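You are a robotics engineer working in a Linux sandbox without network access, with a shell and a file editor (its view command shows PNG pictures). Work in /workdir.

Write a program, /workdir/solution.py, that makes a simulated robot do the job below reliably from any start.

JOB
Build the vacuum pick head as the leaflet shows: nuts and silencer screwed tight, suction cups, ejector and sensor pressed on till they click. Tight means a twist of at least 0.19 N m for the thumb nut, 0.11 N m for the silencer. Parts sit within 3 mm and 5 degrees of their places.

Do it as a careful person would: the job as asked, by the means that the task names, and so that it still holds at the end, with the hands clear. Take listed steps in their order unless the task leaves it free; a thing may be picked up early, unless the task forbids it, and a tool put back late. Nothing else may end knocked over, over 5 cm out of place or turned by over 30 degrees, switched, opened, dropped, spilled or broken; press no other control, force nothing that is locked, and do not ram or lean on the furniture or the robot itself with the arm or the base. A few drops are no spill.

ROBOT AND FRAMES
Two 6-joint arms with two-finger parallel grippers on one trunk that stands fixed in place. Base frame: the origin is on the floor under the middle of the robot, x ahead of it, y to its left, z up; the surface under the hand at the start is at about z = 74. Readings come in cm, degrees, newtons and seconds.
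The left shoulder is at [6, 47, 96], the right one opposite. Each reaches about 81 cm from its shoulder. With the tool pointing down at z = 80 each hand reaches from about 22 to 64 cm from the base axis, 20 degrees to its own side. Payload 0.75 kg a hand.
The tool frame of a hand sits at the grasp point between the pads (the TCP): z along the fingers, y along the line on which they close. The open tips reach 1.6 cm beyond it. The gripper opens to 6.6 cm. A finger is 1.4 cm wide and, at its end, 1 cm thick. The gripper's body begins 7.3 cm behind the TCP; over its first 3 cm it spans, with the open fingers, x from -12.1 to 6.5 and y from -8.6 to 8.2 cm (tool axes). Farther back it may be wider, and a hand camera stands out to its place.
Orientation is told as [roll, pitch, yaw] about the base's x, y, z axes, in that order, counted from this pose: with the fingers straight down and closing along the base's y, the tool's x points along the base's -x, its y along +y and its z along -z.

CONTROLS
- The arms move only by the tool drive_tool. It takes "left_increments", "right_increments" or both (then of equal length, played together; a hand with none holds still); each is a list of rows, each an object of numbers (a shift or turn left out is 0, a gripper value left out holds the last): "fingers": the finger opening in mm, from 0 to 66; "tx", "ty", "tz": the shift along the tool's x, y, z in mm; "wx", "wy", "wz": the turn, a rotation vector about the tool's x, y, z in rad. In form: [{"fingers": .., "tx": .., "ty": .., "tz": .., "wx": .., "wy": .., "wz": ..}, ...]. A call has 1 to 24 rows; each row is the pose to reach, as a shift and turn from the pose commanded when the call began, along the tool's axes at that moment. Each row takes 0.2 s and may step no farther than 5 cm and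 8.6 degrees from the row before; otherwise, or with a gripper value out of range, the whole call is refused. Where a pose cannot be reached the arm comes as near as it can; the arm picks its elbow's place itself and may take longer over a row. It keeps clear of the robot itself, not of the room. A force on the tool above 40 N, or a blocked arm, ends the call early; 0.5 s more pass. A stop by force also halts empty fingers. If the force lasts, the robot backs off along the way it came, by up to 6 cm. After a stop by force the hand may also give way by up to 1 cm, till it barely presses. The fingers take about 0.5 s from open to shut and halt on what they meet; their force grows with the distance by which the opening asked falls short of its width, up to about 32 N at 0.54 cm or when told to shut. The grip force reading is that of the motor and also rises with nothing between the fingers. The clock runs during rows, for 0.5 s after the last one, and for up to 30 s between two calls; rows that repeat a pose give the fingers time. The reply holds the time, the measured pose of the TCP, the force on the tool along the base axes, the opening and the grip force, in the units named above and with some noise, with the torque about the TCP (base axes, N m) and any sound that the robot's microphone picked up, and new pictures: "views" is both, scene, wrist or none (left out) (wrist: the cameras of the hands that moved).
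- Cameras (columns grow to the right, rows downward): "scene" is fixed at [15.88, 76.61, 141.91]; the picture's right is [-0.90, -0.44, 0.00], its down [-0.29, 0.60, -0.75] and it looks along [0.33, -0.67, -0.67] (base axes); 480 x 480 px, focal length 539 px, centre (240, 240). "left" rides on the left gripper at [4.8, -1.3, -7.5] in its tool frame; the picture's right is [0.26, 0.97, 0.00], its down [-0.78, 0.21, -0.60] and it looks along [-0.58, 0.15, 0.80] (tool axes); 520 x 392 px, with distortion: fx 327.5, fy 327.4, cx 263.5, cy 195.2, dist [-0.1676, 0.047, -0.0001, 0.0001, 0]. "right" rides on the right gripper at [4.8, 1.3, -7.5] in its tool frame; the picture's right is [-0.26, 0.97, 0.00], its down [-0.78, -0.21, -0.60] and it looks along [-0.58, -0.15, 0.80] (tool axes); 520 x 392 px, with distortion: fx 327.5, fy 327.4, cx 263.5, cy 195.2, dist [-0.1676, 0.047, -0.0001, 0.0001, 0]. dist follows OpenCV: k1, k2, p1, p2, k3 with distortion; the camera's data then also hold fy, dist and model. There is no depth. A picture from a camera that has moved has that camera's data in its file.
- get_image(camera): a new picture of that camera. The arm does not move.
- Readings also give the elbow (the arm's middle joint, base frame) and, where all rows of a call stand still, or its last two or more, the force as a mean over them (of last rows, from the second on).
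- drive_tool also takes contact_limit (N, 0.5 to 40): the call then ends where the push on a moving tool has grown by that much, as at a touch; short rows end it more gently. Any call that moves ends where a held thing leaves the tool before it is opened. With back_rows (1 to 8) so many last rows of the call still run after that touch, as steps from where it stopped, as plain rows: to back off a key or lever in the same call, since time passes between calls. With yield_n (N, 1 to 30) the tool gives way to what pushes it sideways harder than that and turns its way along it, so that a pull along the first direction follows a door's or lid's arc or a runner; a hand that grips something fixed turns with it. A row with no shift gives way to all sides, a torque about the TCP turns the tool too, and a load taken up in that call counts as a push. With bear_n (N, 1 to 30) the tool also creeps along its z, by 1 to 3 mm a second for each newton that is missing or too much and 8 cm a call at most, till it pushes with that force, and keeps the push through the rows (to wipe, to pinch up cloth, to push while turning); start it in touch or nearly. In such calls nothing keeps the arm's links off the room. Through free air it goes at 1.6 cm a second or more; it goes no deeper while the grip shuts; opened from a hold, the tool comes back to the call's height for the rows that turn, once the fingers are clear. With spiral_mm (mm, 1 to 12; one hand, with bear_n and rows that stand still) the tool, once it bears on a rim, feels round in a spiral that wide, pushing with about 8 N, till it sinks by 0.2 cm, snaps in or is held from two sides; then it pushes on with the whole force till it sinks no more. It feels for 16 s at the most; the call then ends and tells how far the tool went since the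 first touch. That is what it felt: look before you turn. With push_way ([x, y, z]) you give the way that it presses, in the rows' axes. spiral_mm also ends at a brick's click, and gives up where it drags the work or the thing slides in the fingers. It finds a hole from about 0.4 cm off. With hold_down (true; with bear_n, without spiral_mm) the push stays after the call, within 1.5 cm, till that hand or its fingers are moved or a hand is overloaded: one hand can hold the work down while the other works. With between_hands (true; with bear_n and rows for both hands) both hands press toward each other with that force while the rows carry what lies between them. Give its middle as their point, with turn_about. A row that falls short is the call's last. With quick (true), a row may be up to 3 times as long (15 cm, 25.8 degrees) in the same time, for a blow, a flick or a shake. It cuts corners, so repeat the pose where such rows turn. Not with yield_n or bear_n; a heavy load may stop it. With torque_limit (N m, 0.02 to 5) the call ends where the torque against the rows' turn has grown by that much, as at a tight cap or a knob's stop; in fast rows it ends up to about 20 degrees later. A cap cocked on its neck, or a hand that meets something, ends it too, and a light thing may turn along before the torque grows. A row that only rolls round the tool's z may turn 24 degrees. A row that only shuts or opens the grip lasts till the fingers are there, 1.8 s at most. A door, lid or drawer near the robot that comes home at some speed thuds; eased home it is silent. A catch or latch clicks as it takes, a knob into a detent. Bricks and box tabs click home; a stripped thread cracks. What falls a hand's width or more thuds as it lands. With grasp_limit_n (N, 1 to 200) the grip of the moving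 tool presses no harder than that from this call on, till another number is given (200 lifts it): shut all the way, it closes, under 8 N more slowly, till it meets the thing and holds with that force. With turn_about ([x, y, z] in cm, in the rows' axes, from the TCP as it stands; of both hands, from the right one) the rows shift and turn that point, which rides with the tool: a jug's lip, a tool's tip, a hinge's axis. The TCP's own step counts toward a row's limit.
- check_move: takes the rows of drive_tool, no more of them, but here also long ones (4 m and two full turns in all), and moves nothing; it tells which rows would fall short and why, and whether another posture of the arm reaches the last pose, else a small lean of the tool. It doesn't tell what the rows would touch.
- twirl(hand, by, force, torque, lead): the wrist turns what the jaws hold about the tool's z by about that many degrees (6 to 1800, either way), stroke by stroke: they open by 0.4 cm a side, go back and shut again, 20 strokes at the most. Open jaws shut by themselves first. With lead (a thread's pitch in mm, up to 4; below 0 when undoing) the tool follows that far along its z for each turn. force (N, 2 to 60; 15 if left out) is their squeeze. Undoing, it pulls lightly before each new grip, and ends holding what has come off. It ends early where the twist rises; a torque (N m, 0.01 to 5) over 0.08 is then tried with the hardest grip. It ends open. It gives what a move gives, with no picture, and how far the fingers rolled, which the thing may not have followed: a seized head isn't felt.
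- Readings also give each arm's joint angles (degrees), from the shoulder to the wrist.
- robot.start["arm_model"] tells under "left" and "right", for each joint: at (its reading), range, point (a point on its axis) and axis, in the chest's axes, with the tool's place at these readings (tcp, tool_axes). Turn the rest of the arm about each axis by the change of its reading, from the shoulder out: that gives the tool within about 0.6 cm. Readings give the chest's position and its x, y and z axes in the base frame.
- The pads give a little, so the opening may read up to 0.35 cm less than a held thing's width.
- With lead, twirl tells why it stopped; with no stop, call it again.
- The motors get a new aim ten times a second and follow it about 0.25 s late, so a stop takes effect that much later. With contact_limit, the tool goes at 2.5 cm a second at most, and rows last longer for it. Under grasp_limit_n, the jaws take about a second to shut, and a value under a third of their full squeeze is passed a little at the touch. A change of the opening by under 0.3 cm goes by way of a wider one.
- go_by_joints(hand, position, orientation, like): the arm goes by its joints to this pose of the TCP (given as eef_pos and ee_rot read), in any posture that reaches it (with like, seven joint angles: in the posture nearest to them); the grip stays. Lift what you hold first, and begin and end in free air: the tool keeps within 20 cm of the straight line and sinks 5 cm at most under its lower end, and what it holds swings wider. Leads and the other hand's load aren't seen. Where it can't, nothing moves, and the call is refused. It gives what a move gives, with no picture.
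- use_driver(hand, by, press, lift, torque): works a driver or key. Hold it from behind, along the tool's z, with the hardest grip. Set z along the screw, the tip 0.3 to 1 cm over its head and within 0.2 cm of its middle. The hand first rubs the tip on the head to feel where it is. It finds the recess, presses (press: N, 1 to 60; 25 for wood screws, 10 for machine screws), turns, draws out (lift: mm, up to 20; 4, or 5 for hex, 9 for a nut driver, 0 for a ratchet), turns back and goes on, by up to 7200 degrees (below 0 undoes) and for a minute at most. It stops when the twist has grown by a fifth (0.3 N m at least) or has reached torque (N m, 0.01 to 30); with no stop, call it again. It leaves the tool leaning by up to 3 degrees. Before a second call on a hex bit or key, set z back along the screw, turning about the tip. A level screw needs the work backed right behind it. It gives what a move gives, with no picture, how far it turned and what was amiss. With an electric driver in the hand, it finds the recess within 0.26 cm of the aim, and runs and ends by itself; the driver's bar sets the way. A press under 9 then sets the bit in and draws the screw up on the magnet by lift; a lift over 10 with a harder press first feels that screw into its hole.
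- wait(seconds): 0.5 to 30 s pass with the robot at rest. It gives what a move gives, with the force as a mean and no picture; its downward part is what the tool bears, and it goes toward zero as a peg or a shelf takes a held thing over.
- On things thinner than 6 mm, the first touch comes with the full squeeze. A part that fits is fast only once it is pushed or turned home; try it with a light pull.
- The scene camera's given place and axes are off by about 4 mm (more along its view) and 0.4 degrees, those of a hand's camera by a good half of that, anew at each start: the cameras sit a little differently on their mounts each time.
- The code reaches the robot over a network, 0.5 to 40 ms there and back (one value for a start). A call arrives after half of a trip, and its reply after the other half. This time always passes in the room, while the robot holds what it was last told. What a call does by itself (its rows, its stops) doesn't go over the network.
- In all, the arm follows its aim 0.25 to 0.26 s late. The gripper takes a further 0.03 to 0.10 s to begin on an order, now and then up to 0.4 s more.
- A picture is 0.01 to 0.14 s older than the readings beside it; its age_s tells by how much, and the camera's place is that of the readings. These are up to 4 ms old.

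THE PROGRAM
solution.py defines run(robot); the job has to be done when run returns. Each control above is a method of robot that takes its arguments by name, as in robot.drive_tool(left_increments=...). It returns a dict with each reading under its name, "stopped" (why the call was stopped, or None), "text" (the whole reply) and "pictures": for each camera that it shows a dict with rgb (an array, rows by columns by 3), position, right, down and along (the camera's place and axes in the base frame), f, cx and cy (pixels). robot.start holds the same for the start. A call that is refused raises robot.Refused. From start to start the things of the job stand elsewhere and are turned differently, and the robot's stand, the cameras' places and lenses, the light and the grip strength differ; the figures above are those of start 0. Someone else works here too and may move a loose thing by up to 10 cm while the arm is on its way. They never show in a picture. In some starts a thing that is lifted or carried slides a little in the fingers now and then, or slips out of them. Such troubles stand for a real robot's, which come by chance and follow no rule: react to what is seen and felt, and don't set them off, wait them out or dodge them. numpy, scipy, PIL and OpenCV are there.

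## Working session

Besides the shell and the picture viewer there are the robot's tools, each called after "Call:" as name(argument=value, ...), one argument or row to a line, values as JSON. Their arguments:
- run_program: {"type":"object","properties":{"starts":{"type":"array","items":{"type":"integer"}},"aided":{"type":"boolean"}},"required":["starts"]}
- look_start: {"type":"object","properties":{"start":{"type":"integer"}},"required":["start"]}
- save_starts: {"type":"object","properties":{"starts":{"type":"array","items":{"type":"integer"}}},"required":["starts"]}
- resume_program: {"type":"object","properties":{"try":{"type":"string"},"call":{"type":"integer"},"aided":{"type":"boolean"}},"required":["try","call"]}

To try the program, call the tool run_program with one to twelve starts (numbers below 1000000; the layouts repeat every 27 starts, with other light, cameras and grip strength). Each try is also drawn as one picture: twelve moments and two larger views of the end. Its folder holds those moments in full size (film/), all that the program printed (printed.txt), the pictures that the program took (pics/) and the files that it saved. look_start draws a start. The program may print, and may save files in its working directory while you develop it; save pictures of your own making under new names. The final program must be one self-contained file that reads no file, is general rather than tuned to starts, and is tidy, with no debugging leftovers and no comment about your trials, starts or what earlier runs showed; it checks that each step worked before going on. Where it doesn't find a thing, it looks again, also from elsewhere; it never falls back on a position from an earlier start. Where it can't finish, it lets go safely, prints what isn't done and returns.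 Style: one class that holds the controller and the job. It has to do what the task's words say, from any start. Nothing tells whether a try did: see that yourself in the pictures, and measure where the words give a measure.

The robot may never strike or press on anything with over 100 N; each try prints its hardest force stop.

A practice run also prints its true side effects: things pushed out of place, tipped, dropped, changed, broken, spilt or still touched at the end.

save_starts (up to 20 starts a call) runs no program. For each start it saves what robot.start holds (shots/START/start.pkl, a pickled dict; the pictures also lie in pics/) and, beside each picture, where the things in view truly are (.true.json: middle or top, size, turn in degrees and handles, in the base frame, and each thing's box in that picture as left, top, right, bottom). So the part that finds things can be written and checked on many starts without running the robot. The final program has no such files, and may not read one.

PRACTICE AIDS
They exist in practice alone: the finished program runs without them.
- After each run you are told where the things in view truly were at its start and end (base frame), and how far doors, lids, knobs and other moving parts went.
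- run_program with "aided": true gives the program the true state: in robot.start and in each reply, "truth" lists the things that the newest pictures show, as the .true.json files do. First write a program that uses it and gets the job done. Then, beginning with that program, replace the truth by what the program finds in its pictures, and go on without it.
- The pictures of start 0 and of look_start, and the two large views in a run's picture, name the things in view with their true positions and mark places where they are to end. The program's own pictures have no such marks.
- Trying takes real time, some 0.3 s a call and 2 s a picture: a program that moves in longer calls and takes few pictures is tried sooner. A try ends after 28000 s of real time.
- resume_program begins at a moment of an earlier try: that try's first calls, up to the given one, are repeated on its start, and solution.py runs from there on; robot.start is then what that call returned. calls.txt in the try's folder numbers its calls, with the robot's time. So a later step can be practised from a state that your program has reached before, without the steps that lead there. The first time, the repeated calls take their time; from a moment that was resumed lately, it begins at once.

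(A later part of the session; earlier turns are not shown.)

```bash
cd /workdir && cat src/c_scene.py
```

```text
# ---------------------------------------------------------------------------- finding things

MAP_LOW, MAP_HIGH, MAP_STEP = np.array([4.0, -78.0]), np.array([98.0, 78.0]), 0.4
FLAT = firmness((0.05 * DEG, 0.05 * DEG, 4 * DEG), (1.0, 1.0, 0.03))
FREE = firmness(12 * DEG, 1.0)


def map_points():
    axes = [np.arange(low, high, MAP_STEP) for low, high in zip(MAP_LOW, MAP_HIGH)]
    return np.stack(np.meshgrid(*axes, [TABLE], indexing="ij"), -1)[:, :, 0]


def map_value(grid, points):
    cells = np.rint((np.asarray(points)[..., :2] - MAP_LOW) / MAP_STEP).astype(int)
    return grid[tuple(np.moveaxis(np.clip(cells, 0, np.subtract(grid.shape[:2], 1)), -1, 0))]


def mosaic(shots, z):
    """A map of the level z, each place from the camera most nearly over it, and where it is known."""
    points = map_points()
    rgb, nearest = np.zeros(points.shape, np.float32), np.full(points.shape[:2], np.inf)
    for shot in shots:
        view, known = top_view(shot, MAP_LOW, MAP_HIGH, z, MAP_STEP)
        away = np.where(known, norm(points[..., :2] - shot.camera[:2, 3]), np.inf)
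        rgb[away < nearest] = view[away < nearest]
        nearest = np.minimum(nearest, away)
    return rgb, nearest < np.inf


def hues(rgb):
    """Brightness, and how green, how red and how yellow the colours are beside the table's."""
    light = rgb.mean(-1)
    red, green, blue = np.moveaxis(rgb, -1, 0) / (light + 0.15)
    return light, green - np.maximum(red, blue), red - green, np.minimum(red, green) - blue


def outside(box, x, y):
    """How far places lie outside a box, seen from above."""
    (left, near, _), (right, far, _) = box
    return np.maximum(np.maximum(left - x, x - right), np.maximum(near - y, y - far))


def ringed(distance):
    """A pattern that asks for a feature within a shape, and for its lack round it."""
    return (distance < 0) - 0.7 * ((distance > 0.3) & (distance < 1.8))


def search_map(features, pattern, half, yaws, allowed=True):
    """The flat pose at which a pattern(x, y) best fits maps of features, and its merit up to 1."""
    cells = int(half / MAP_STEP)
    grid = MAP_STEP * np.moveaxis(np.mgrid[-cells:cells + 1, -cells:cells + 1], 0, -1)
    features = np.pad(np.dstack(features).astype(np.float32), ((cells,), (cells,), (0,)))
    best = (-np.inf, None)
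    for yaw in yaws:
        weights = np.dstack(pattern(*np.moveaxis(grid @ turn(z=yaw)[:2, :2], -1, 0)))
        weights = (weights / np.abs(weights).sum()).astype(np.float32)
        merits = np.where(allowed, cv2.matchTemplate(features, weights, cv2.TM_CCORR), -1)
        cell = np.unravel_index(merits.argmax(), merits.shape)
        if merits[cell] > best[0]:
            best = merits[cell], flat_pose(*(MAP_LOW + MAP_STEP * np.array(cell)), yaw)
    return best[1], best[0]


def search_body(shots, centre, radius, yaws):
    """The flat pose near centre that best explains the blue and the black, and its merit."""
    rgb, known = mosaic(shots, TABLE + 2.3)
    light = rgb.mean(2)
    tint = (rgb[..., 2] - rgb[..., 0]) / (3 * light + 0.3)
    blue = tint - np.median(np.append(tint[known & (light > 0.7)], 0)) > 0.075
    dark = ~blue & (light < 0.7)

    def pattern(x, y):
        bar = outside(BAR, x, y)
        return [(bar < 0) - 0.3 * ((bar > 0.8) & (bar < 2.0)), 0.4 * (outside(BLOCK, x, y) < 0)]

    return search_map([(2 * blue - 1) * known, (2 * dark - 1) * known], pattern, 16, yaws,
                      norm(map_points()[..., :2] - centre[:2]) < radius)


def nearest_shots(shots, point, count):
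    """The best few views of a point, all from one camera."""
    ring = point + np.array([(0, 0, 0), (2, 0, 0), (-2, 0, 0), (0, 2, 0), (0, -2, 0)])
    hidden = [(sample(shot.hidden, pixels_of(shot, ring)[None], 1) > 0).mean() for shot in shots]
    order = np.argsort([norm(shot.camera[:3, 3] - point) + 30 * share
                        for shot, share in zip(shots, hidden)])
    return [shots[i] for i in order if shots[i].hand == shots[order[0]].hand
            and (hidden[i] < 0.3 or i == order[0])][:count]


def find_table(shots):
    """A map of how far each place lies within the table's edge."""
    rgb, known = mosaic(shots, TABLE)
    grey = known & (rgb.mean(2) > 0.76) & (np.ptp(rgb, axis=2) < 0.14)
    grey = cv2.morphologyEx(grey.astype(np.uint8), cv2.MORPH_OPEN, np.ones((7, 7), np.uint8))
    _, labels, stats, _ = cv2.connectedComponentsWithStats(grey)
    middles = map_points()[..., 1]
    wide = [i for i in range(1, len(stats)) if stats[i, cv2.CC_STAT_AREA] > 1500
            and np.abs(middles[labels == i]).min() < 45]
    table = np.zeros_like(grey)
    paint_hull(table, np.argwhere(np.isin(labels, wide))[:, ::-1])
    return MAP_STEP * cv2.distanceTransform(np.pad(table, 1), cv2.DIST_L2, 5)[1:-1, 1:-1]


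def find_leaflet(shots):
    """The leaflet, by the foot of its cream board; its frame lies at the middle of that foot."""
    rgb, known = mosaic(shots, TABLE)
    light, _, _, yellow = hues(rgb)
    cream = (light > 0.8) & (yellow > 0.035) & (yellow < 0.3)
    foot = ((-21, 0, 0), (21, 9, 0))

    def pattern(x, y):
        return [(y < 2.5) * ringed(outside(foot, x, y)) + 0.2 * (outside(foot, x, y) < 0)]

    pose, merit = search_map([(2 * cream - 1) * known], pattern, 24, np.arange(-125, -54) * DEG,
                             map_points()[..., 0] > 50)
    return Thing(LEAFLET, pose, merit)


def find_flat_things(shots, table, others):
    """The two stands, the strip's rest and the strip."""
    rgb, known = mosaic([masked(shot, others) for shot in shots], TABLE + 0.8)
    light, _, _, yellow = hues(rgb)
    known &= table > 0
    dark = np.clip((0.68 - light) / 0.08, -1, 1) * (known & (np.ptp(rgb, axis=2) < 0.2))
    found, points, yaws = [], map_points(), np.arange(-180, 0, 4) * DEG
    for kind in (STEM_STAND, FITTING_STAND, STRIP_REST):
        def pattern(x, y, boxes=kind.boxes):
            return [ringed(np.min([outside(box, x, y) for box in boxes], 0))]

        pose, merit = search_map([dark * (light < 1.2)], pattern, 13, yaws)
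        if merit > 0.3:
            views = nearest_shots(shots, pose[:3, 3], 2)
            fits = [fit_thing(views, kind, pose @ turn(z=yaw), FLAT, (8, 5, 3, 2))
                    for yaw in (0, np.pi)]
            found.append(Thing(kind, max(fits, key=lambda fit: fit.share).pose, merit))
            dark[room_at(found[-1:], points) < 1.0] = 0
    return found


def find_strip(shots, table, others):
    rgb, known = mosaic([masked(shot, others) for shot in shots], TABLE + 1.5)
    light, _, _, yellow = hues(rgb)
    pale = np.clip(3 * (light - 1.05) + 12 * np.minimum(yellow - 0.03, 0.05), -1, 1)

    def pattern(x, y):
        return [ringed(outside(STRIP_BOX, x, y))]

    pose, merit = search_map([pale * known * (table > 0)], pattern, 16, np.arange(0, 180, 2) * DEG)
    views = []
    for x in (-9, 0, 9):
        views += [shot for shot in nearest_shots(shots, carry(pose, (x, 0, 1)), 2)
                  if not any(shot is view for view in views)]
    fit = max((fit_thing(views, STRIP, pose @ shift(z=z) @ turn(roll * DEG), FREE, (10, 6, 4, 3, 2))
               for z, roll in ((0, 0), (1.2, 0), (0.6, 25), (0.6, -25))), key=lambda fit: fit.share)
    return Thing(STRIP, fit.pose, fit.share)


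def lowest_point(kind, pose):
    if kind.profile:
        return carry(pose, rings_of(kind)[0])[:, 2].min()
    return min(carry(pose, corners_of(block(*box)))[:, 2].min() for box in kind.boxes)


def attitudes(kind):
    """The ways a part may stand or lie, upright first."""
    spins = [turn(z=a * DEG) for a in ((0,) if kind.profile else range(0, 180, 30))]
    rolls = [turn(z=a * DEG) for a in ((0,) if kind.profile else (0, 90))]
    return (spins + [spin @ turn(np.pi) for spin in spins]
            + [turn(z=a * DEG) @ turn(np.pi / 2) @ roll for a in range(0, 360, 30) for roll in rolls]
            + [turn(z=a * DEG) @ turn(np.pi / 4) for a in range(0, 360, 45)] * (kind is NUT))


def posed_at(kind, attitude, middle):
    return shift(*middle) @ attitude @ inverse(kind.solids[0].pose)


def recognise(shots, kind, sighting, trays):
    """The pose of a part of this kind that best explains what is seen along a line of sight.

    sighting(z) gives the place where that line crosses the level z.
    """
    best, reach = None, 0.8 * shots[0].lens[0] / norm(shots[0].camera[:3, 3] - sighting(TABLE))
    reaches = (min(reach, 16), min(reach, 16) / 2, 3, 2)
    floor = TABLE + 0.6 * (room_at(trays, sighting(TABLE + 1.2) * (1, 1, 0) + TABLE * UP) < 0)
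    for attitude in attitudes(kind):
        upright = attitude[2, 2] > 0.99
        if best is not None and best.share > 0.75 and not upright:
            break
        z = floor - lowest_point(kind, posed_at(kind, attitude, (0, 0, 0)))
        guess = posed_at(kind, attitude, sighting(z))
        to_part = adjoint(inverse(guess) @ shift(*sighting(z)))
        tilt = 0.3 * DEG if abs(attitude[2, 2]) > 0.99 else 8 * DEG
        spread = to_part @ np.linalg.inv(firmness((tilt, tilt, 20 * DEG), (1, 1, 0.15))) @ to_part.T
        fit = fit_thing(shots, kind, guess, np.linalg.inv(spread), reaches)
        fit.share -= 0.08 * (not upright)
        if best is None or fit.share > best.share:
            best = fit
    return Thing(kind, best.pose, best.share)


def spots_in(shot, known, trays, table):
    """Pixels that show something new on the table, each with the kinds that it may be."""
    rgb = cv2.GaussianBlur(shot.rgb, (0, 0), 0.8)
    light, green, red, yellow = hues(rgb)
    rows, columns = np.indices(light.shape)
    ground = on_level(shot, np.dstack([columns, rows]), TABLE + 1)
    scale = shot.lens[0] / norm(ground - shot.camera[:3, 3])
    free = (map_value(table, ground) > 0) & (masked(shot, known, 3).hidden == 0)
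    on_tray = silhouettes(shot, trays)
    tints = ((green > 0.14, (CUP,)), (red > 0.4, (EJECTOR,)),
             ((yellow > 0.25) & (red < 0.4) & (green < 0.1), (STEM, SENSOR)))
    tinted = np.any([mask for mask, _ in tints], 0).astype(np.uint8)
    plain = free & (grown(tinted, 7) == 0)
    detail = (light - cv2.GaussianBlur(light, (0, 0), 3)) * (plain & (grown(on_tray, 7) == 0))
    rough = cv2.GaussianBlur(detail ** 2, (0, 0), 5) > 0.022 ** 2
    pale = (grown(1 - on_tray, 3) == 0) & (light > 0.72)
    for mask, kinds in tints + (((rough | pale) & plain, (NUT, SILENCER)),):
        mask = cv2.morphologyEx((mask & free).astype(np.uint8), cv2.MORPH_CLOSE, np.ones((5, 5)))
        _, _, stats, centres = cv2.connectedComponentsWithStats(mask)
        for area, centre in zip(stats[1:, cv2.CC_STAT_AREA], centres[1:]):
            if 0.8 < area / scale[int(centre[1]), int(centre[0])] ** 2 < 30:
                yield centre, kinds


def find_parts(shots, known, trays, table):
    """The small loose parts that the shots show, the likeliest first."""
    spots = [(norm(on_level(shot, pixel, TABLE) - shot.camera[:3, 3]), len(kinds), shot, pixel, kinds)
             for shot in shots for pixel, kinds in spots_in(shot, known, trays, table)]
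    parts = []
    for _, _, shot, pixel, kinds in sorted(spots, key=lambda spot: (NUT in spot[4], spot[0])):
        line = np.array([on_level(shot, pixel, TABLE + z) for z in np.arange(0.5, 3.6, 0.5)])
        if room_at([part for part in parts if part.merit > 0.35], line).min() > 0.5:
            views = [shot] + [view for view in nearest_shots(shots, line[2], 2)
                              if view is not shot and view.hand == shot.hand][:1]
            parts.append(max((recognise(views, kind, partial(on_level, shot, pixel), trays)
                              for kind in kinds), key=lambda part: part.merit))
    return sorted(parts, key=lambda part: -part.merit)
```

```bash
cd /workdir && cat src/d_ctrl.py
```

```text
# ---------------------------------------------------------------------------- controller and job

class Unfinished(Exception):
    """The job cannot go on."""


class Setback(Exception):
    """One attempt at a step has failed; the step may be tried again."""


class PickHeadBuilder:
    """Calibrates both arms on the body, finds the parts and mounts them in the leaflet's order."""

    def __init__(self, robot):
        self.robot = robot
        self.state = dict(robot.start)
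        self.random = np.random.default_rng(0)
        self.shoulder = {hand: np.add(robot.start["chest position"],
                                      robot.start["arm_model"][hand]["point"][1])
                         for hand in HANDS}
        self.aim = {hand: self.first_aim(hand) for hand in HANDS}
        self.stated_mount = {
            hand: inverse(self.reading(hand)) @ self.stated_camera(robot.start["pictures"][hand])
            for hand in HANDS}
        self.mount = dict(self.stated_mount)
        self.offsets = {hand: np.zeros(6) for hand in HANDS}
        self.grey = {name: self.table_grey(picture["rgb"])
                     for name, picture in robot.start["pictures"].items()}
        self.lens, self.blind = {}, {}
        for hand in HANDS:
            shot = self.shot_from(hand, robot.start["pictures"][hand])
            self.lens[hand], self.blind[hand] = shot.lens, grown(shot.hidden, 6)
            cv2.rectangle(self.blind[hand], (0, 0), shot.hidden.shape[::-1], 1, 30)
        self.body = None
        self.init_job()

    # ------------------------------------------------------------------------ readings

    def call(self, control, **arguments):
        reply = getattr(self.robot, control)(**arguments)
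        self.state.update(reply)
        for hand in HANDS:
            if "commanded pose is now the measured one" in (reply["stopped"] or ""):
                self.aim[hand] = self.reading(hand)
        return reply

    def reading(self, hand):
        """The tool's pose as the motors tell it."""
        pose = shift(*self.state[hand + "_eef_pos"])
        pose[:3, :3] = Rotation.from_euler("xyz", self.state[hand + "_ee_rot"], True).as_matrix()
        return pose @ TOOL_DOWN

    def first_aim(self, hand):
        """The pose commanded at the start: the one read, less the arm's sag."""
        joints = arm_joints(self.shoulder[hand], self.reading(hand))
        return arm_chain(self.shoulder[hand], joints - (0, 0.72 * DEG, 0, 0, 0, 0))[0]

    def joints(self, hand):
        angles = np.delete(self.state[hand + "_joint angles"], 2) * DEG
        angles[[0, 3, 5]] *= -SIDE[hand]
        return angles

    def gap(self, hand):
        return self.state[hand + "_finger_gap"]

    def corrected(self, hand, joints, reading):
        """The true pose of the tool for this reading."""
        true, read = (arm_chain(self.shoulder[hand], joints + extra)[0]
                      for extra in (self.offsets[hand], 0))
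        return true @ inverse(read) @ reading

    def tool(self, hand):
        return self.corrected(hand, self.joints(hand), self.reading(hand))

    def joints_for(self, hand, tools):
        """What the joints read when the tool truly has this pose, or these poses."""
        return arm_joints(self.shoulder[hand], tools) - self.offsets[hand]

    def reaches(self, hand, tools):
        joints = self.joints_for(hand, tools)
        return ((joints > JOINT_LOW) & (joints < JOINT_HIGH)).all(-1)

    # ------------------------------------------------------------------------ pictures

    @staticmethod
    def stated_camera(picture):
        pose = shift(*picture["position"])
        axes = np.array([picture[axis] for axis in ("right", "down", "along")]).T
        pose[:3, :3] = Rotation.from_matrix(axes).as_matrix()
        return pose

    @staticmethod
    def table_grey(rgb):
        """The commonest colour among a picture's brighter pixels."""
        colours = rgb[::4, ::4].reshape(-1, 3).astype(float)
        colours = colours[colours.mean(1) > 0.55 * np.percentile(colours.mean(1), 90)]
        grey = np.median(colours, 0)
        for width in (40, 25, 15, 15):
            weights = np.exp(-(norm(colours - grey) / width) ** 2) + 1e-12
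            grey = weights @ colours / weights.sum()
        return grey

    def shot_from(self, name, picture):
        rgb = (picture["rgb"] / self.grey[name]).astype(np.float32)
        lens = (picture["f"], picture.get("fy", picture["f"]), picture["cx"], picture["cy"],
                *picture.get("dist", (0, 0))[:2])
        if name not in HANDS:
            return Shot(rgb, lens, self.stated_camera(picture), np.zeros(rgb.shape[:2], np.uint8))
        hidden = finger_mask(lens, rgb.shape[:2], self.mount[name], self.gap(name), 2)
        return Shot(rgb, lens, self.tool(name) @ self.mount[name], hidden, name,
                    self.joints(name), self.reading(name), self.gap(name))

    def look(self, name):
        return self.shot_from(name, self.call("get_image", camera=name)["pictures"][name])

    # ------------------------------------------------------------------------ motion

    def drive(self, hand, aims, fingers=None, **options):
        """Commands these poses, one a row; returns the reply of the last call."""
        while True:
            rows = []
            for aim in aims[:20]:
                step = vector_of(inverse(self.aim[hand]) @ aim) * (1, 1, 1, 10, 10, 10)
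                rows.append(dict(zip(("wx", "wy", "wz", "tx", "ty", "tz"), map(float, step))))
                if fingers is not None:
                    rows[-1]["fingers"] = float(np.clip(10 * fingers, 0, 66))
            before, self.aim[hand], aims = self.aim[hand], aims[:20][-1], aims[20:]
            try:
                reply = self.call("drive_tool", **{hand + "_increments": rows}, **options)
            except self.robot.Refused as refusal:
                self.aim[hand] = before
                raise Setback(f"a move was refused: {refusal}") from refusal
            if reply["stopped"] or not aims:
                return reply

    def follow(self, hand, path, pace=4.0, rest=1, push=None, **options):
        """Leads the joints along a path of readings, at pace cm a row, allowing for friction.

        With push, a force in base axes, the commands end as far beyond the path as gives that
        force. Without, the way is free, and what the joints miss corrects the known command.
        """
        shoulder = self.shoulder[hand]
        place, command = self.joints_for(hand, self.tool(hand)), arm_joints(shoulder, self.aim[hand])
        stations, moved = [command], np.zeros(6, bool)
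        for goal in path:
            moving = np.abs(goal - place) > SMALLEST_TRIM
            command = np.where(moving, goal + joint_lead(goal, goal > place), command)
            place, moved = np.where(moving, goal, place), moved | moving
            stations.append(command)
        if push is not None:
            stations.append(command + self.levers(hand)[3:].T @ push / JOINT_STIFFNESS)
        reply = self.drive(hand, self.rows_along(hand, stations, pace, rest), **options)
        if push is None and not reply["stopped"]:
            miss = self.joints_for(hand, self.tool(hand)) - place
            self.aim[hand] = arm_chain(shoulder, command + 0.8 * miss * moved)[0]
        return reply

    def rows_along(self, hand, stations, pace, rest):
        """Poses along a path of joint commands, no farther apart than a row may step."""
        dense = np.concatenate([np.linspace(a, b, 2 + int(np.abs(b - a).max() / (1.0 * DEG)))[1:]
                                for a, b in zip(stations, stations[1:])])
        poses = [self.aim[hand]] + [arm_chain(self.shoulder[hand], joints)[0] for joints in dense]
        rows = [poses[0]]
        for pose, following in zip(poses[1:], poses[2:]):
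            step = inverse(rows[-1]) @ following
            if norm(step[:3, 3]) > pace or np.trace(step) < 2 + 2 * np.cos(8.3 * DEG):
                rows.append(pose)
        return rows[1:] + [poses[-1]] * (1 + rest)

    def slide(self, hand, tool, pace=2.0, **options):
        """Moves the tool straight to a nearby pose."""
        start = self.tool(hand)
        whole = vector_of(inverse(start) @ tool)
        count = 1 + int(max(norm(whole[3:]) / 1.5, norm(whole[:3]) / (6 * DEG)))
        path = self.joints_for(hand, np.array([start @ motion(whole * (i + 1) / count)
                                               for i in range(count)]))
        if np.isnan(path).any():
            raise Setback("a pose is out of reach")
        return self.follow(hand, path, pace, **options)

    def settle(self, hand, tool, across=0.06, upright=0.2, tries=6):
        """Trims the joints till the tool truly rests at the pose.

        Once height and lean are right, only the joints with little friction are used.
        """
        for attempt in range(tries + 1):
            now = self.tool(hand)
            miss = np.r_[vector_of(tool @ inverse(now))[:3], tool[:3, 3] - now[:3, 3]]
            roughly = abs(miss[5]) < upright and norm(miss[:2]) < 1.1 * DEG
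            if roughly and norm(miss[3:5]) < across and abs(miss[2]) < (0.2 + 3 * across) * DEG:
                return True
            if attempt == tries:
                return False
            place = self.joints_for(hand, now)
            free, rows = ([0, 4, 5], [2, 3, 4]) if roughly else (list(range(6)),) * 2
            change = np.zeros(6)
            change[free] = np.linalg.solve(self.levers(hand)[np.ix_(rows, free)], miss[rows])
            if not np.abs(change).max() < 12 * DEG:
                raise Setback("the arm does not come to its pose")
            if self.follow(hand, [place + change], 2.0, 0)["stopped"]:
                return False

    def levers(self, hand):
        """The tool's small motion about its own place for a radian of each joint, as columns."""
        tool, screws = arm_chain(self.shoulder[hand], self.joints(hand) + self.offsets[hand])
        return adjoint(shift(*-tool[:3, 3])) @ screws

    def stance(self, hand, tool):
        """A tool pose as azimuth, radius and height about the shoulder, lean and spin."""
        offset = tool[:3, 3] - self.shoulder[hand]
        azimuth = bearing(offset)
        local = turn(z=-azimuth) @ tool
        lean = swing(-UP, local[:3, 2])
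        spin = bearing((TOOL_DOWN @ lean.T @ local)[:3, 0])
        return np.r_[azimuth, norm(offset[:2]), tool[2, 3], vector_of(lean)[:2], spin]

    def tool_at(self, hand, stance):
        azimuth, radius, z, lean_x, lean_y, spin = stance
        return (flat_pose(*self.shoulder[hand][:2], azimuth, z) @ shift(radius)
                @ turn(lean_x, lean_y) @ TOOL_DOWN @ turn(z=spin))

    def travel(self, hand, tool, **options):
        """Moves the tool to a pose, rising on the way as far as is needed to clear everything."""
        start, end = self.stance(hand, self.tool(hand)), self.stance(hand, tool)
        for floor in TABLE + np.array([0.0, 10, 13, 16, 20, 25]):
            corners = [start, start.copy(), end.copy(), end]
            corners[1][2], corners[2][2] = max(start[2], floor), max(end[2], floor)
            stances = np.concatenate([
                np.linspace(a, b, 2 + int(np.abs((b - a) * (25, .5, .5, 10, 10, 10)).max()))[1:]
                for a, b in zip(corners, corners[1:]) if np.any(a != b)] or [[end]])
            tools = np.array([self.tool_at(hand, stance) for stance in stances])
            if self.way_is_clear(hand, tools):
                break
        path = self.joints_for(hand, tools)
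        path = path[~np.isnan(path).any(1)]
        reply = self.follow(hand, path, **options)
        if reply["stopped"]:
            raise Setback("the arm was stopped on its way: " + reply["stopped"])
        return reply

    def park(self, hand):
        """Takes a hand out of the other one's way, over its own side of the table."""
        rest = self.tool_at(hand, (0.0, 24.0, TABLE + 26, 0.0, 0.0, 0.0))
        if norm(self.tool(hand)[:3, 3] - rest[:3, 3]) > 3:
            self.travel(hand, rest)

    # ------------------------------------------------------------------------ calibration

    def calibration_slopes(self, hand, joints, body):
        """How the body's pose, as seen, changes with joint offsets, camera mount and body."""
        tool, screws = arm_chain(self.shoulder[hand], joints + self.offsets[hand])
        slopes = np.zeros((6, 27))
        first = 12 * HANDS.index(hand)
        slopes[:, first:first + 6] = -adjoint(inverse(body)) @ screws
        slopes[:, first + 6:first + 12] = -adjoint(inverse(body) @ tool @ self.mount[hand])
        slopes[2:5, 24:] = np.eye(3)
        return slopes

    def solve_calibration(self, views, finger_fits):
        """Fits joint offsets, camera mounts and the body's place to all views of the body.

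        Returns the covariance of the result and each view's misfit.
        """
        joint_prior = np.diag(1 / (np.array([1.5, 1.0, 1.5, 3.0, 3.0, 3.0]) * DEG) ** 2)
        mount_prior = firmness(0.25 * DEG, (0.15, 0.15, 0.35))
        for _ in range(8):
            information, pull, misfits = np.zeros((27, 27)), np.zeros(27), []
            information[24:, 24:] = np.diag([10, 0.05, 0.05])
            for first, hand in zip((0, 12), HANDS):
                arm, mount = slice(first, first + 6), slice(first + 6, first + 12)
                information[arm, arm] += joint_prior
                pull[arm] -= joint_prior @ self.offsets[hand]
                ties = [(self.stated_mount[hand], mount_prior)] + finger_fits[hand]
                for target, weight in ties:
                    information[mount, mount] += weight
                    pull[mount] += weight @ vector_of(inverse(self.mount[hand]) @ target)
            for shot, fit, weight in views:
                camera = self.corrected(shot.hand, shot.joints, shot.reading) @ self.mount[shot.hand]
                miss = vector_of(inverse(self.body) @ camera @ fit.pose)
                slopes = self.calibration_slopes(shot.hand, shot.joints, self.body)
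                misfits.append(np.sqrt(miss @ weight @ miss / 6))
                weight = weight / (1 + (misfits[-1] / 3) ** 2)
                information += slopes.T @ weight @ slopes
                pull += slopes.T @ weight @ miss
            change = np.linalg.solve(information, pull)
            for first, hand in zip((0, 12), HANDS):
                self.offsets[hand] = self.offsets[hand] + change[first:first + 6]
                self.mount[hand] = self.mount[hand] @ motion(change[first + 6:first + 12])
            self.body = self.body @ motion(np.r_[0, 0, change[24:], 0])
        return np.linalg.inv(information), np.array(misfits)

    def fit_fingers(self, shot):
        """The camera's mount as the outline of the fingers shows it, and its information."""
        fit = fit_model(shot, lambda eye: finger_edges(shot.gap), inverse(self.mount[shot.hand]),
                        firmness(0.3 * DEG, 0.4), (14, 8, 4, 2, 2), np.zeros_like(shot.hidden))
        if fit.share < 0.6:
            return []
        mount = inverse(fit.pose)
        spread = np.linalg.inv(fit.information + firmness(5 * DEG, 5.0))
        spread += np.linalg.inv(firmness(0.5 * DEG, 0.04))
        to_camera = adjoint(fit.pose)
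        return [(mount, np.linalg.inv(to_camera @ spread @ to_camera.T))]

    def body_views(self, hand):
        """Tool poses in free air from which the camera has the body ahead of the fingertips."""
        centre, views = carry(self.body, (0, 0, 2)), []
        towards = bearing(centre - self.shoulder[hand])
        for _ in range(1500):
            azimuth = towards + self.random.uniform(-50, 50) * DEG
            eye = carry(flat_pose(*self.shoulder[hand][:2], azimuth),
                        (self.random.uniform(18, 58), 0, self.random.uniform(19, 34)))
            ahead = unit(centre - eye)
            right = unit(np.cross(UP, ahead))
            camera = shift(*eye)
            camera[:3, :3] = np.c_[right, np.cross(ahead, right), ahead]
            camera = (camera @ turn(z=self.random.uniform(-100, 100) * DEG)
                      @ turn(self.random.uniform(-18, 5) * DEG))
            if 24 < norm(centre - eye) < 46 and ahead[2] < -0.5:
                views.append(camera @ inverse(self.mount[hand]))
        views = np.array(views).reshape(-1, 4, 4)
        joints = self.joints_for(hand, views)
        easy = ((np.abs(joints[:, 3]) < 75 * DEG) & (np.abs(joints[:, 5]) < 130 * DEG)
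                & (joints[:, 4] > 25 * DEG) & (joints[:, 2] > 25 * DEG))
        outline = carry(self.body, body_edge_sets()[0][0])
        return [view for view in views[easy & self.reaches(hand, views) & self.in_free_air(views)]
                if self.share_in_view(hand, view, outline) > 0.9]

    def share_in_view(self, hand, tool, points):
        """How many of the points the camera would see well, past the open fingers."""
        pixels = project(self.lens[hand], carry(inverse(tool @ self.mount[hand]), points))
        return (sample(self.blind[hand], pixels[None], 1) == 0).mean()

    @staticmethod
    def in_free_air(tools):
        """Which tool poses keep the gripper above all that may stand on or behind the table."""
        corners = np.einsum("nij,kj->nki", tools, [(0, 0, 1.6, 1), (6.5, 0, -7.3, 1),
                                                   (-12, 0, -8, 1), (0, 8.5, -7.3, 1),
                                                   (0, -8.5, -7.3, 1)])
        heights = corners[..., 2] - TABLE
        return ((heights > 11) & (corners[..., 0] < 52 + 0.6 * heights)).all(1)

    def find_body(self, shots):
        """A first, rough place of the body from pictures of the whole table."""
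        found = [search_body(shot, (45, 0), 30, np.arange(0, 360, 6) * DEG) for shot in shots]
        body, merit = max(found, key=lambda pair: pair[1])
        return body if merit > 0.45 else None

    def measure_body(self, shot, spread):
        """The body's pose in this picture, whose camera is known only to the given spread."""
        yaw = bearing(self.body[:3, 0])
        rough, merit = search_body(shot, self.body[:3, 3], 12, yaw + np.arange(-12, 13, 3) * DEG)
        if merit < 0.4:
            return None
        guess = inverse(shot.camera) @ rough
        prior = np.linalg.inv(spread + np.linalg.inv(firmness(1 * DEG, 1.0)))
        fit = fit_model(shot, lambda eye: body_edges(eye, False), guess, prior, (16, 10, 6, 4))
        fit = fit_model(shot, body_edges, fit.pose, firmness(10 * DEG, 5.0), (5, 3, 2, 2))
        return fit if fit.share > 0.6 and fit.count > 100 else None

    def calibrate(self):
        """Learns how far the joints' readings and the cameras' stated places are off."""
        views, finger_fits = [], {hand: [] for hand in HANDS}
        covariance, misfits = self.solve_calibration(views, finger_fits)
        for hand in sorted(HANDS, key=lambda name: -SIDE[name] * self.body[1, 3]):
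            self.park(self.other(hand))
            candidates, good = self.body_views(hand), 0
            for _ in range(min(16, len(candidates))):
                slopes = [self.calibration_slopes(hand, self.joints_for(hand, view), self.body)
                          for view in candidates]
                spreads = [slope @ covariance @ slope.T for slope in slopes]
                gains = [np.linalg.slogdet(np.eye(6) + firmness(0.15 * DEG, 0.06) @ spread)[1]
                         - 0.04 * norm(view[:3, 3] - self.body[:3, 3])
                         for view, spread in zip(candidates, spreads)]
                choice = int(np.argmax(gains))
                self.travel(hand, candidates.pop(choice), fingers=6.6 if good < 5 else 4.0)
                shot = self.look(hand)
                finger_fits[hand] += self.fit_fingers(shot)
                fit = self.measure_body(shot, spreads[choice])
                if fit is not None:
                    to_body = adjoint(inverse(fit.pose))
                    spread = to_body @ np.linalg.inv(firmness(0.06 * DEG, 0.03)) @ to_body.T
                    spread += 2 * np.linalg.inv(fit.information + firmness(10 * DEG, 5.0))
                    views.append((shot, fit, np.linalg.inv(spread)))
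                    good += 1
                covariance, misfits = self.solve_calibration(views, finger_fits)
                if good == 7:
                    break
        self.dbg = views, finger_fits, misfits, covariance
        return all(sum(misfit < 3 for (shot, *_), misfit in zip(views, misfits)
                       if shot.hand == hand) >= 5 for hand in HANDS)

    @staticmethod
    def other(hand):
        return HANDS[1 - HANDS.index(hand)]
```

```bash
cd /workdir && cat src/x_lib.py src/x_job.py src/x_surv.py src/z_dev.py
```

```text
    def init_job(self): pass
    def way_is_clear(self, hand, tools): return tools[1:-1, 2, 3].min(initial=99) > 84 or (np.ptp(tools[:, :2, 3], axis=0).max() < 2)

def pose_at(p, psi, lean=0): return shift(*p) @ turn(z=psi) @ turn(y=-lean) @ TOOL_DOWN
def tr(robot, name): return [(t["centre"], t["yaw"], t["tilt"]) for t in robot.truth if name in t["name"]]
def st(b, h, tag, r=None):
    note(tag, b.tool(h)[:3, 3], "F", b.state[h + "_contact_force"], "T", b.state[h + "_ft_torque"], "gap", b.gap(h), b.state[h + "_finger_force"])
    if r: note("     ", [l for l in r["text"].split("\n") if not l.startswith(("left_", "right_", "chest", "clock", "left j", "right j"))])
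GRIP = {"stem": 3.6, "cup": 2.1, "nut": 2.05, "silencer": 3.6, "ejector": 3.2, "sensor": 3.2, "strip": 1.8}
def xfit(b, h, kind, P, prior, reaches=(12, 8, 5, 3, 2, 2), s=None):
    s = s or b.look(h); f = fit_model(s, lambda e: part_edges(kind, e), inverse(s.camera) @ P, prior, reaches)
    W = s.camera @ f.pose; v = vector_of(inverse(P) @ W); note("  fit", kind.name, "d", v[:3] / DEG, v[3:], f.count, round(f.share, 2)); return W, s
STAND = firmness((.3*DEG, .3*DEG, 10*DEG), (1, 1, .1))
def xpick(b, h, kind, xyz, yaw=0, psi=None, lean=0, width=None, limit=200):
    P = flat_pose(xyz[0] + .4, xyz[1], yaw * DEG, xyz[2]); width = width or 2 * kind.radius
    psi = bearing(P[:3, 3] - b.shoulder[h]) if psi is None else psi
    G = lambda: pose_at(carry(P, (0, 0, GRIP[kind.name])), psi, lean)
    b.park(b.other(h)); b.travel(h, G() @ shift(z=-5), fingers=width + 2)
    P, _ = xfit(b, h, kind, P, STAND)
    r = b.slide(h, G()); b.settle(h, G(), .1, .2); st(b, h, "at")
    P, _ = xfit(b, h, kind, P, STAND, (5, 3, 2, 2)); H = inverse(b.tool(h)) @ P
    r = b.drive(h, [b.aim[h]] * 3, fingers=0, grasp_limit_n=limit); st(b, h, "shut")
    H[1, 3] = 0; b.look(h); b.slide(h, shift(z=4) @ b.tool(h)); b.look(h)
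    note("  held", H[:3, 3], H[:3, 2], "gap", b.gap(h)); return H
def xbody(b, h, s=None):
    s = s or b.look(h); f = fit_model(s, body_edges, inverse(s.camera) @ b.body, firmness((.1*DEG, .1*DEG, 2*DEG), (.5, .5, .01)), (10, 6, 4, 2, 2))
    W = s.camera @ f.pose; v = vector_of(inverse(b.body) @ W); note("  body d", v[:3] / DEG, v[3:], f.count, round(f.share, 2)); return W
def xtool(b, h, H, seat, psi=None):
    """tool pose that puts the held part on the seat (free spin)"""
    psi = bearing(seat[:3, 3] - b.shoulder[h]) if psi is None else psi
    T = seat @ inverse(H); d = psi - bearing(-T[:3, 0]); return seat @ turn(z=d) @ inverse(H)
def xaim(b, h):
    r = b.robot.check_move(**{h + "_increments": [{"tx": 0}]}); note("check", r["text"])
def xrel(b, h, T):
    """tool place relative to T: radial, tangential, z"""
    return turn(z=-bearing(T[:3, 3] - b.shoulder[h]))[:3, :3] @ (b.tool(h)[:3, 3] - T[:3, 3])
def xprobe(b, h, T, offs, depth):
    R = turn(z=bearing(T[:3, 3] - b.shoulder[h]))[:3, :3]
    for o in offs:
        U = shift(*(R @ (*o, 0))) @ T
        b.slide(h, shift(z=1.2) @ U); b.slide(h, shift(z=.35) @ U); b.settle(h, shift(z=.35) @ U, .07, .25, 3); e = xrel(b, h, T)
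        r = b.slide(h, shift(z=-depth) @ U, .25, push=np.zeros(3), rest=2); note("probe", o, "from", e, "to", xrel(b, h, T), r.get(h + "_mean force"), xsound(r))
def xsound(r): return [l for l in r["text"].split("\n") if not l.startswith(("left_", "right_", "chest", "clock", "left j", "right j"))]
PECKS = ((0, 0), (-.17, 0), (.17, 0), (0, .17), (0, -.17), (-.3, .12), (.3, -.12), (-.3, -.12), (.3, .12))
def xenter(b, h, T, sink=.25, n=4, pecks=PECKS):
    R = turn(z=bearing(T[:3, 3] - b.shoulder[h]))[:3, :3]
    for o in pecks:
        U = shift(*(R @ (*o, 0))) @ T
        b.slide(h, shift(z=1.0) @ U); b.slide(h, shift(z=.35) @ U); b.settle(h, shift(z=.35) @ U, .08, .25, 3); e = xrel(b, h, T)
        r = b.slide(h, shift(z=-.1) @ U, .25, push=-n * UP, rest=2); note("peck", o, "from", e, "to", xrel(b, h, T), r.get(h + "_mean force"), xsound(r))
        if xrel(b, h, T)[2] < -sink: return True
def xover(b, h, H, local, psi=None, free=True, up=5):
    f = (lambda B: xtool(b, h, H, B @ local, psi)) if free else (lambda B: B @ local @ inverse(H))
    b.park(b.other(h)); b.travel(h, shift(z=up) @ f(b.body)); return f(xbody(b, h))
def xhome(b, h, T, depth, pushes):
    T = T.copy(); T[:2, 3] = b.tool(h)[:2, 3]
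    for n in pushes:
        r = b.slide(h, shift(z=-depth) @ T, .3, push=-n * UP, rest=2); note("push", n, xrel(b, h, T), r.get(h + "_mean force"), xsound(r), b.gap(h))
        if "heard" in r["text"] or r["stopped"]: break
def xleave(b, h, extra=1.6):
    b.slide(h, b.tool(h), push=0 * UP) ; c = arm_joints(b.shoulder[h], b.aim[h]); q = b.joints_for(h, b.tool(h))
    c = q + (joint_lead(q, True) + joint_lead(q, False)) / 2 * (0, .5, 1, 1, 1, 1)
    b.drive(h, b.rows_along(h, [arm_joints(b.shoulder[h], b.aim[h]), c], 1, 0))
    r = b.drive(h, [b.aim[h]] * 2, fingers=b.gap(h) + extra); st(b, h, "open")
    b.slide(h, b.tool(h) @ shift(z=-5)); b.look(h)
def near(robot, name, p): return min(tr(robot, name), key=lambda t: norm(np.subtract(t[0][:2], p[:2])), default=None)
def xheld(H, kind):
    H = H.copy(); return H

def xtwirl(b, h, **k):
    r = b.call("twirl", hand=h, **k); b.aim[h] = b.reading(h); note("twirl", k, b.tool(h)[:3, 3], b.state[h + "_joint angles"], r[h + "_ft_torque"], b.gap(h), xsound(r)); return r
def xroll(b, h, to, fingers=None, pre=0, step=23.5, **k):
    """roll joint 6 to the angle (deg)"""
    q6 = arm_joints(b.shoulder[h], b.aim[h])[5] / DEG; s = np.sign(np.dot(arm_chain(b.shoulder[h], b.joints(h))[1][:3, 5], b.reading(h)[:3, 2]))
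    n = max(1, int(np.ceil(abs(to - q6) / step))); ang = np.r_[np.zeros(pre), np.linspace(0, s * (to - q6), n + 1)[1:]] * DEG
    rows = [{"wz": float(a), **({"fingers": 10 * fingers} if fingers is not None else {})} for a in np.r_[ang, ang[-1]]]
    b.aim[h] = b.aim[h] @ turn(z=ang[-1]); r = b.call("drive_tool", **{h + "_increments": rows}, **k)
    if r["stopped"]: c = arm_joints(b.shoulder[h], b.aim[h]); c[5] = b.joints(h)[5]; b.aim[h] = arm_chain(b.shoulder[h], c)[0]
    note("roll", s, to, b.joints(h)[5] / DEG, b.tool(h)[:3, 3], r[h + "_ft_torque"], b.gap(h), r[h + "_finger_force"], r["clock"], xsound(r)); return r
def xneutral(b, h):
    q = b.joints_for(h, b.tool(h)); c = q + (joint_lead(q, True) + joint_lead(q, False)) / 2 * (0, .6, 1, 1, 1, 1)
    b.drive(h, b.rows_along(h, [arm_joints(b.shoulder[h], b.aim[h]), c], 1, 0))
def xplace(b, h, H, xy, yaw=None):
    S = flat_pose(*xy, 0); T = xtool(b, h, H, S); b.travel(h, shift(z=3) @ T); b.slide(h, shift(z=.4) @ T); b.slide(h, shift(z=-.05) @ T, .3, push=-1 * UP); note("placed", xrel(b, h, T)); xleave(b, h)
def xtighten(b, h, goals, step=3, most=25):
    b.drive(h, [b.aim[h]] * 2, fingers=0, grasp_limit_n=200)
    for i in range(most):
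        r = xroll(b, h, arm_joints(b.shoulder[h], b.aim[h])[5] / DEG + step)
        if r[h + "_ft_torque"][2] > goals or "crack" in r["text"]: break
def run(robot):
    b = restore(robot, "/workdir/runs/015_start0/ck_strip.pkl"); h = "right"; P = (3, 6, 9, 12, 15, 18)
    H = xpick(b, h, SILENCER, (70.4, -22.2, 74), lean=35 * DEG); xplace(b, h, H, (31, -3)); p = near(robot, "silencer", (31, -3)); note(p); h = "left"
    H = xpick(b, h, SILENCER, (*p[0][:2], 74))
    T = xover(b, h, H, shift(0, BLOCK_Y, 2.45)); ok = xenter(b, h, T, .2); b.look(h); note(ok, near(robot, "silencer", T[:3, 3]))
    if ok:
        xhome(b, h, T, .6, (3,)); xroll(b, h, 150, grasp_limit_n=8); xneutral(b, h)
        for i in range(9):
            xroll(b, h, -150, fingers=3.3, pre=2); b.drive(h, [b.aim[h]] * 1, fingers=0, grasp_limit_n=10)
            r = xroll(b, h, 150, torque_limit=.06); b.look(h); note(near(robot, "silencer", T[:3, 3]))
            if r["stopped"] and i > 1: break
        xroll(b, h, -30, fingers=3.3, pre=2); xtighten(b, h, .5, 3, 14)
    xleave(b, h); note(near(robot, "silencer", T[:3, 3]))
    H = xpick(b, h, CUP, (36.3, 32.4, 74))
    T = xover(b, h, H, shift(7.5, BAR_Y, 6.6), up=3); ok = xenter(b, h, T, .15); b.look(h); note(ok, near(robot, "cup", T[:3, 3]))
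    if ok: xhome(b, h, T, .8, P)
    xleave(b, h); note(near(robot, "cup", T[:3, 3]), near(robot, "brass", T[:3, 3])); h = "right"
    H = xpick(b, h, SENSOR, (30.4, -14.1, 74), 101, 90 * DEG + 11 * DEG, 28 * DEG, width=2.2)
    T = xover(b, h, H, shift(5.5, BLOCK_Y, 2.45), free=False); ok = xenter(b, h, T); b.look(h); note(ok, near(robot, "sensor", T[:3, 3]))
    if ok: xhome(b, h, T, 1.2, P)
    xleave(b, h); note(near(robot, "sensor", T[:3, 3]))

    def init_job(self): pass
    def way_is_clear(self, hand, tools): return tools[:, 2, 3].min() > 84

def pose_at(p, psi, lean=0): return shift(*p) @ turn(z=psi) @ turn(y=-lean) @ TOOL_DOWN
def run(robot):
    b = PickHeadBuilder(robot)
    shots = [b.shot_from(n, p) for n, p in robot.start["pictures"].items()]
    for h in HANDS: b.park(h)
    b.body = b.find_body(shots); note("body", b.body[:2, 3], bearing(b.body[:3, 0]) / DEG, b.grey)
    ok = b.calibrate(); views, ff, mis, cov = b.dbg; del b.dbg
    note("ok", ok, "body", b.body[:2, 3], bearing(b.body[:3, 0]) / DEG, [(t["centre"], t["yaw"]) for t in robot.start["truth"] if "body" in t["name"]])
    note("mis", mis, [f.count for s, f, w in views])
    for i, h in enumerate(HANDS):
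        v = vector_of(inverse(b.stated_mount[h]) @ b.mount[h]); note(h, len(ff[h]), b.offsets[h] / DEG, v[:3] / DEG, v[3:])
    for h in HANDS:
        b.park(b.other(h)); s = SIDE[h]
        for x, y, z, yaw, tilt in ((22,48,104,0,-10),(22,28,104,0,-10),(22,8,104,0,-10),(40,6,99,-15,10),(48,20,99,0,10),(50,44,99,0,10)):
            b.travel(h, pose_at((x, s * y, z), s * yaw * DEG, tilt * DEG), fingers=6.6); b.look(h); note("SURVEY")
    checkpoint(b, "cal")


# ============================================================================ development only
import pickle as _pk, time as _time, os as _os, traceback as _tb
cv2.setNumThreads(1)
_LOG = []
_TXT = open("notes.txt", "w")
np.set_printoptions(linewidth=200, suppress=True, precision=2)
def note(*a):
    print(f"[{len(_LOG)-1}]", *a, file=_TXT, flush=True)
class _Recorder:
    def __init__(s, robot):
        s._r = robot; s.start = robot.start; s.Refused = robot.Refused; s.keep("start", {}, robot.start); s.truth = robot.start.get("truth")
    def keep(s, n, k, o):
        o = dict(o); 
        if o.get("truth") is not None: s.truth = o["truth"]
        if o.get("pictures"):
            o["pictures"] = {c: {**p, "rgb": cv2.imencode(".png", p["rgb"], [cv2.IMWRITE_PNG_COMPRESSION, 1])[1]} for c, p in o["pictures"].items()}
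        _LOG.append(None)
        with open("log.pk", "ab") as f: _pk.dump((n, k, o), f)
    def __getattr__(s, n):
        def f(**k):
            o = getattr(s._r, n)(**k); s.keep(n, k, o)
            if o.get("stopped"): note("STOP", n, o["stopped"][:150])
            return o
        return f
def dump(name, x): _pk.dump(x, open(name + ".pkl", "wb"))
def checkpoint(b, name):
    d = {k: v for k, v in b.__dict__.items() if k != "robot"}
    _pk.dump(_plain(d), open(f"ck_{name}.pkl", "wb")); note("CHECKPOINT", name, "call", len(_LOG) - 1 + _BASE[0])
def _plain(x):
    if hasattr(x, "__dataclass_fields__"): return {"__cls": type(x).__name__, **{k: _plain(v) for k, v in x.__dict__.items()}}
    if type(x) is dict: return {k: _plain(v) for k, v in x.items()}
    if type(x) in (list, tuple): return type(x)(_plain(v) for v in x)
    return x
def _rich(x):
    if type(x) is dict:
        d = {k: _rich(v) for k, v in x.items() if k != "__cls"}
        if "__cls" in x:
            o = object.__new__(globals()[x["__cls"]]); o.__dict__.update(d); return o
        return d
    if type(x) in (list, tuple): return type(x)(_rich(v) for v in x)
    return x
_BASE = [0]
def restore(robot, path):
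    b = object.__new__(PickHeadBuilder); b.__dict__.update(_rich(_pk.load(open(path, "rb")))); b.robot = robot
    return b
_run = run
def run(robot):
    t = _time.time(); c = _time.process_time()
    try: _run(_Recorder(robot))
    except Exception:
        note(_tb.format_exc()); print(_tb.format_exc()[-500:])
    note("real %.0f s, cpu %.0f s" % (_time.time() - t, _time.process_time() - c))
```

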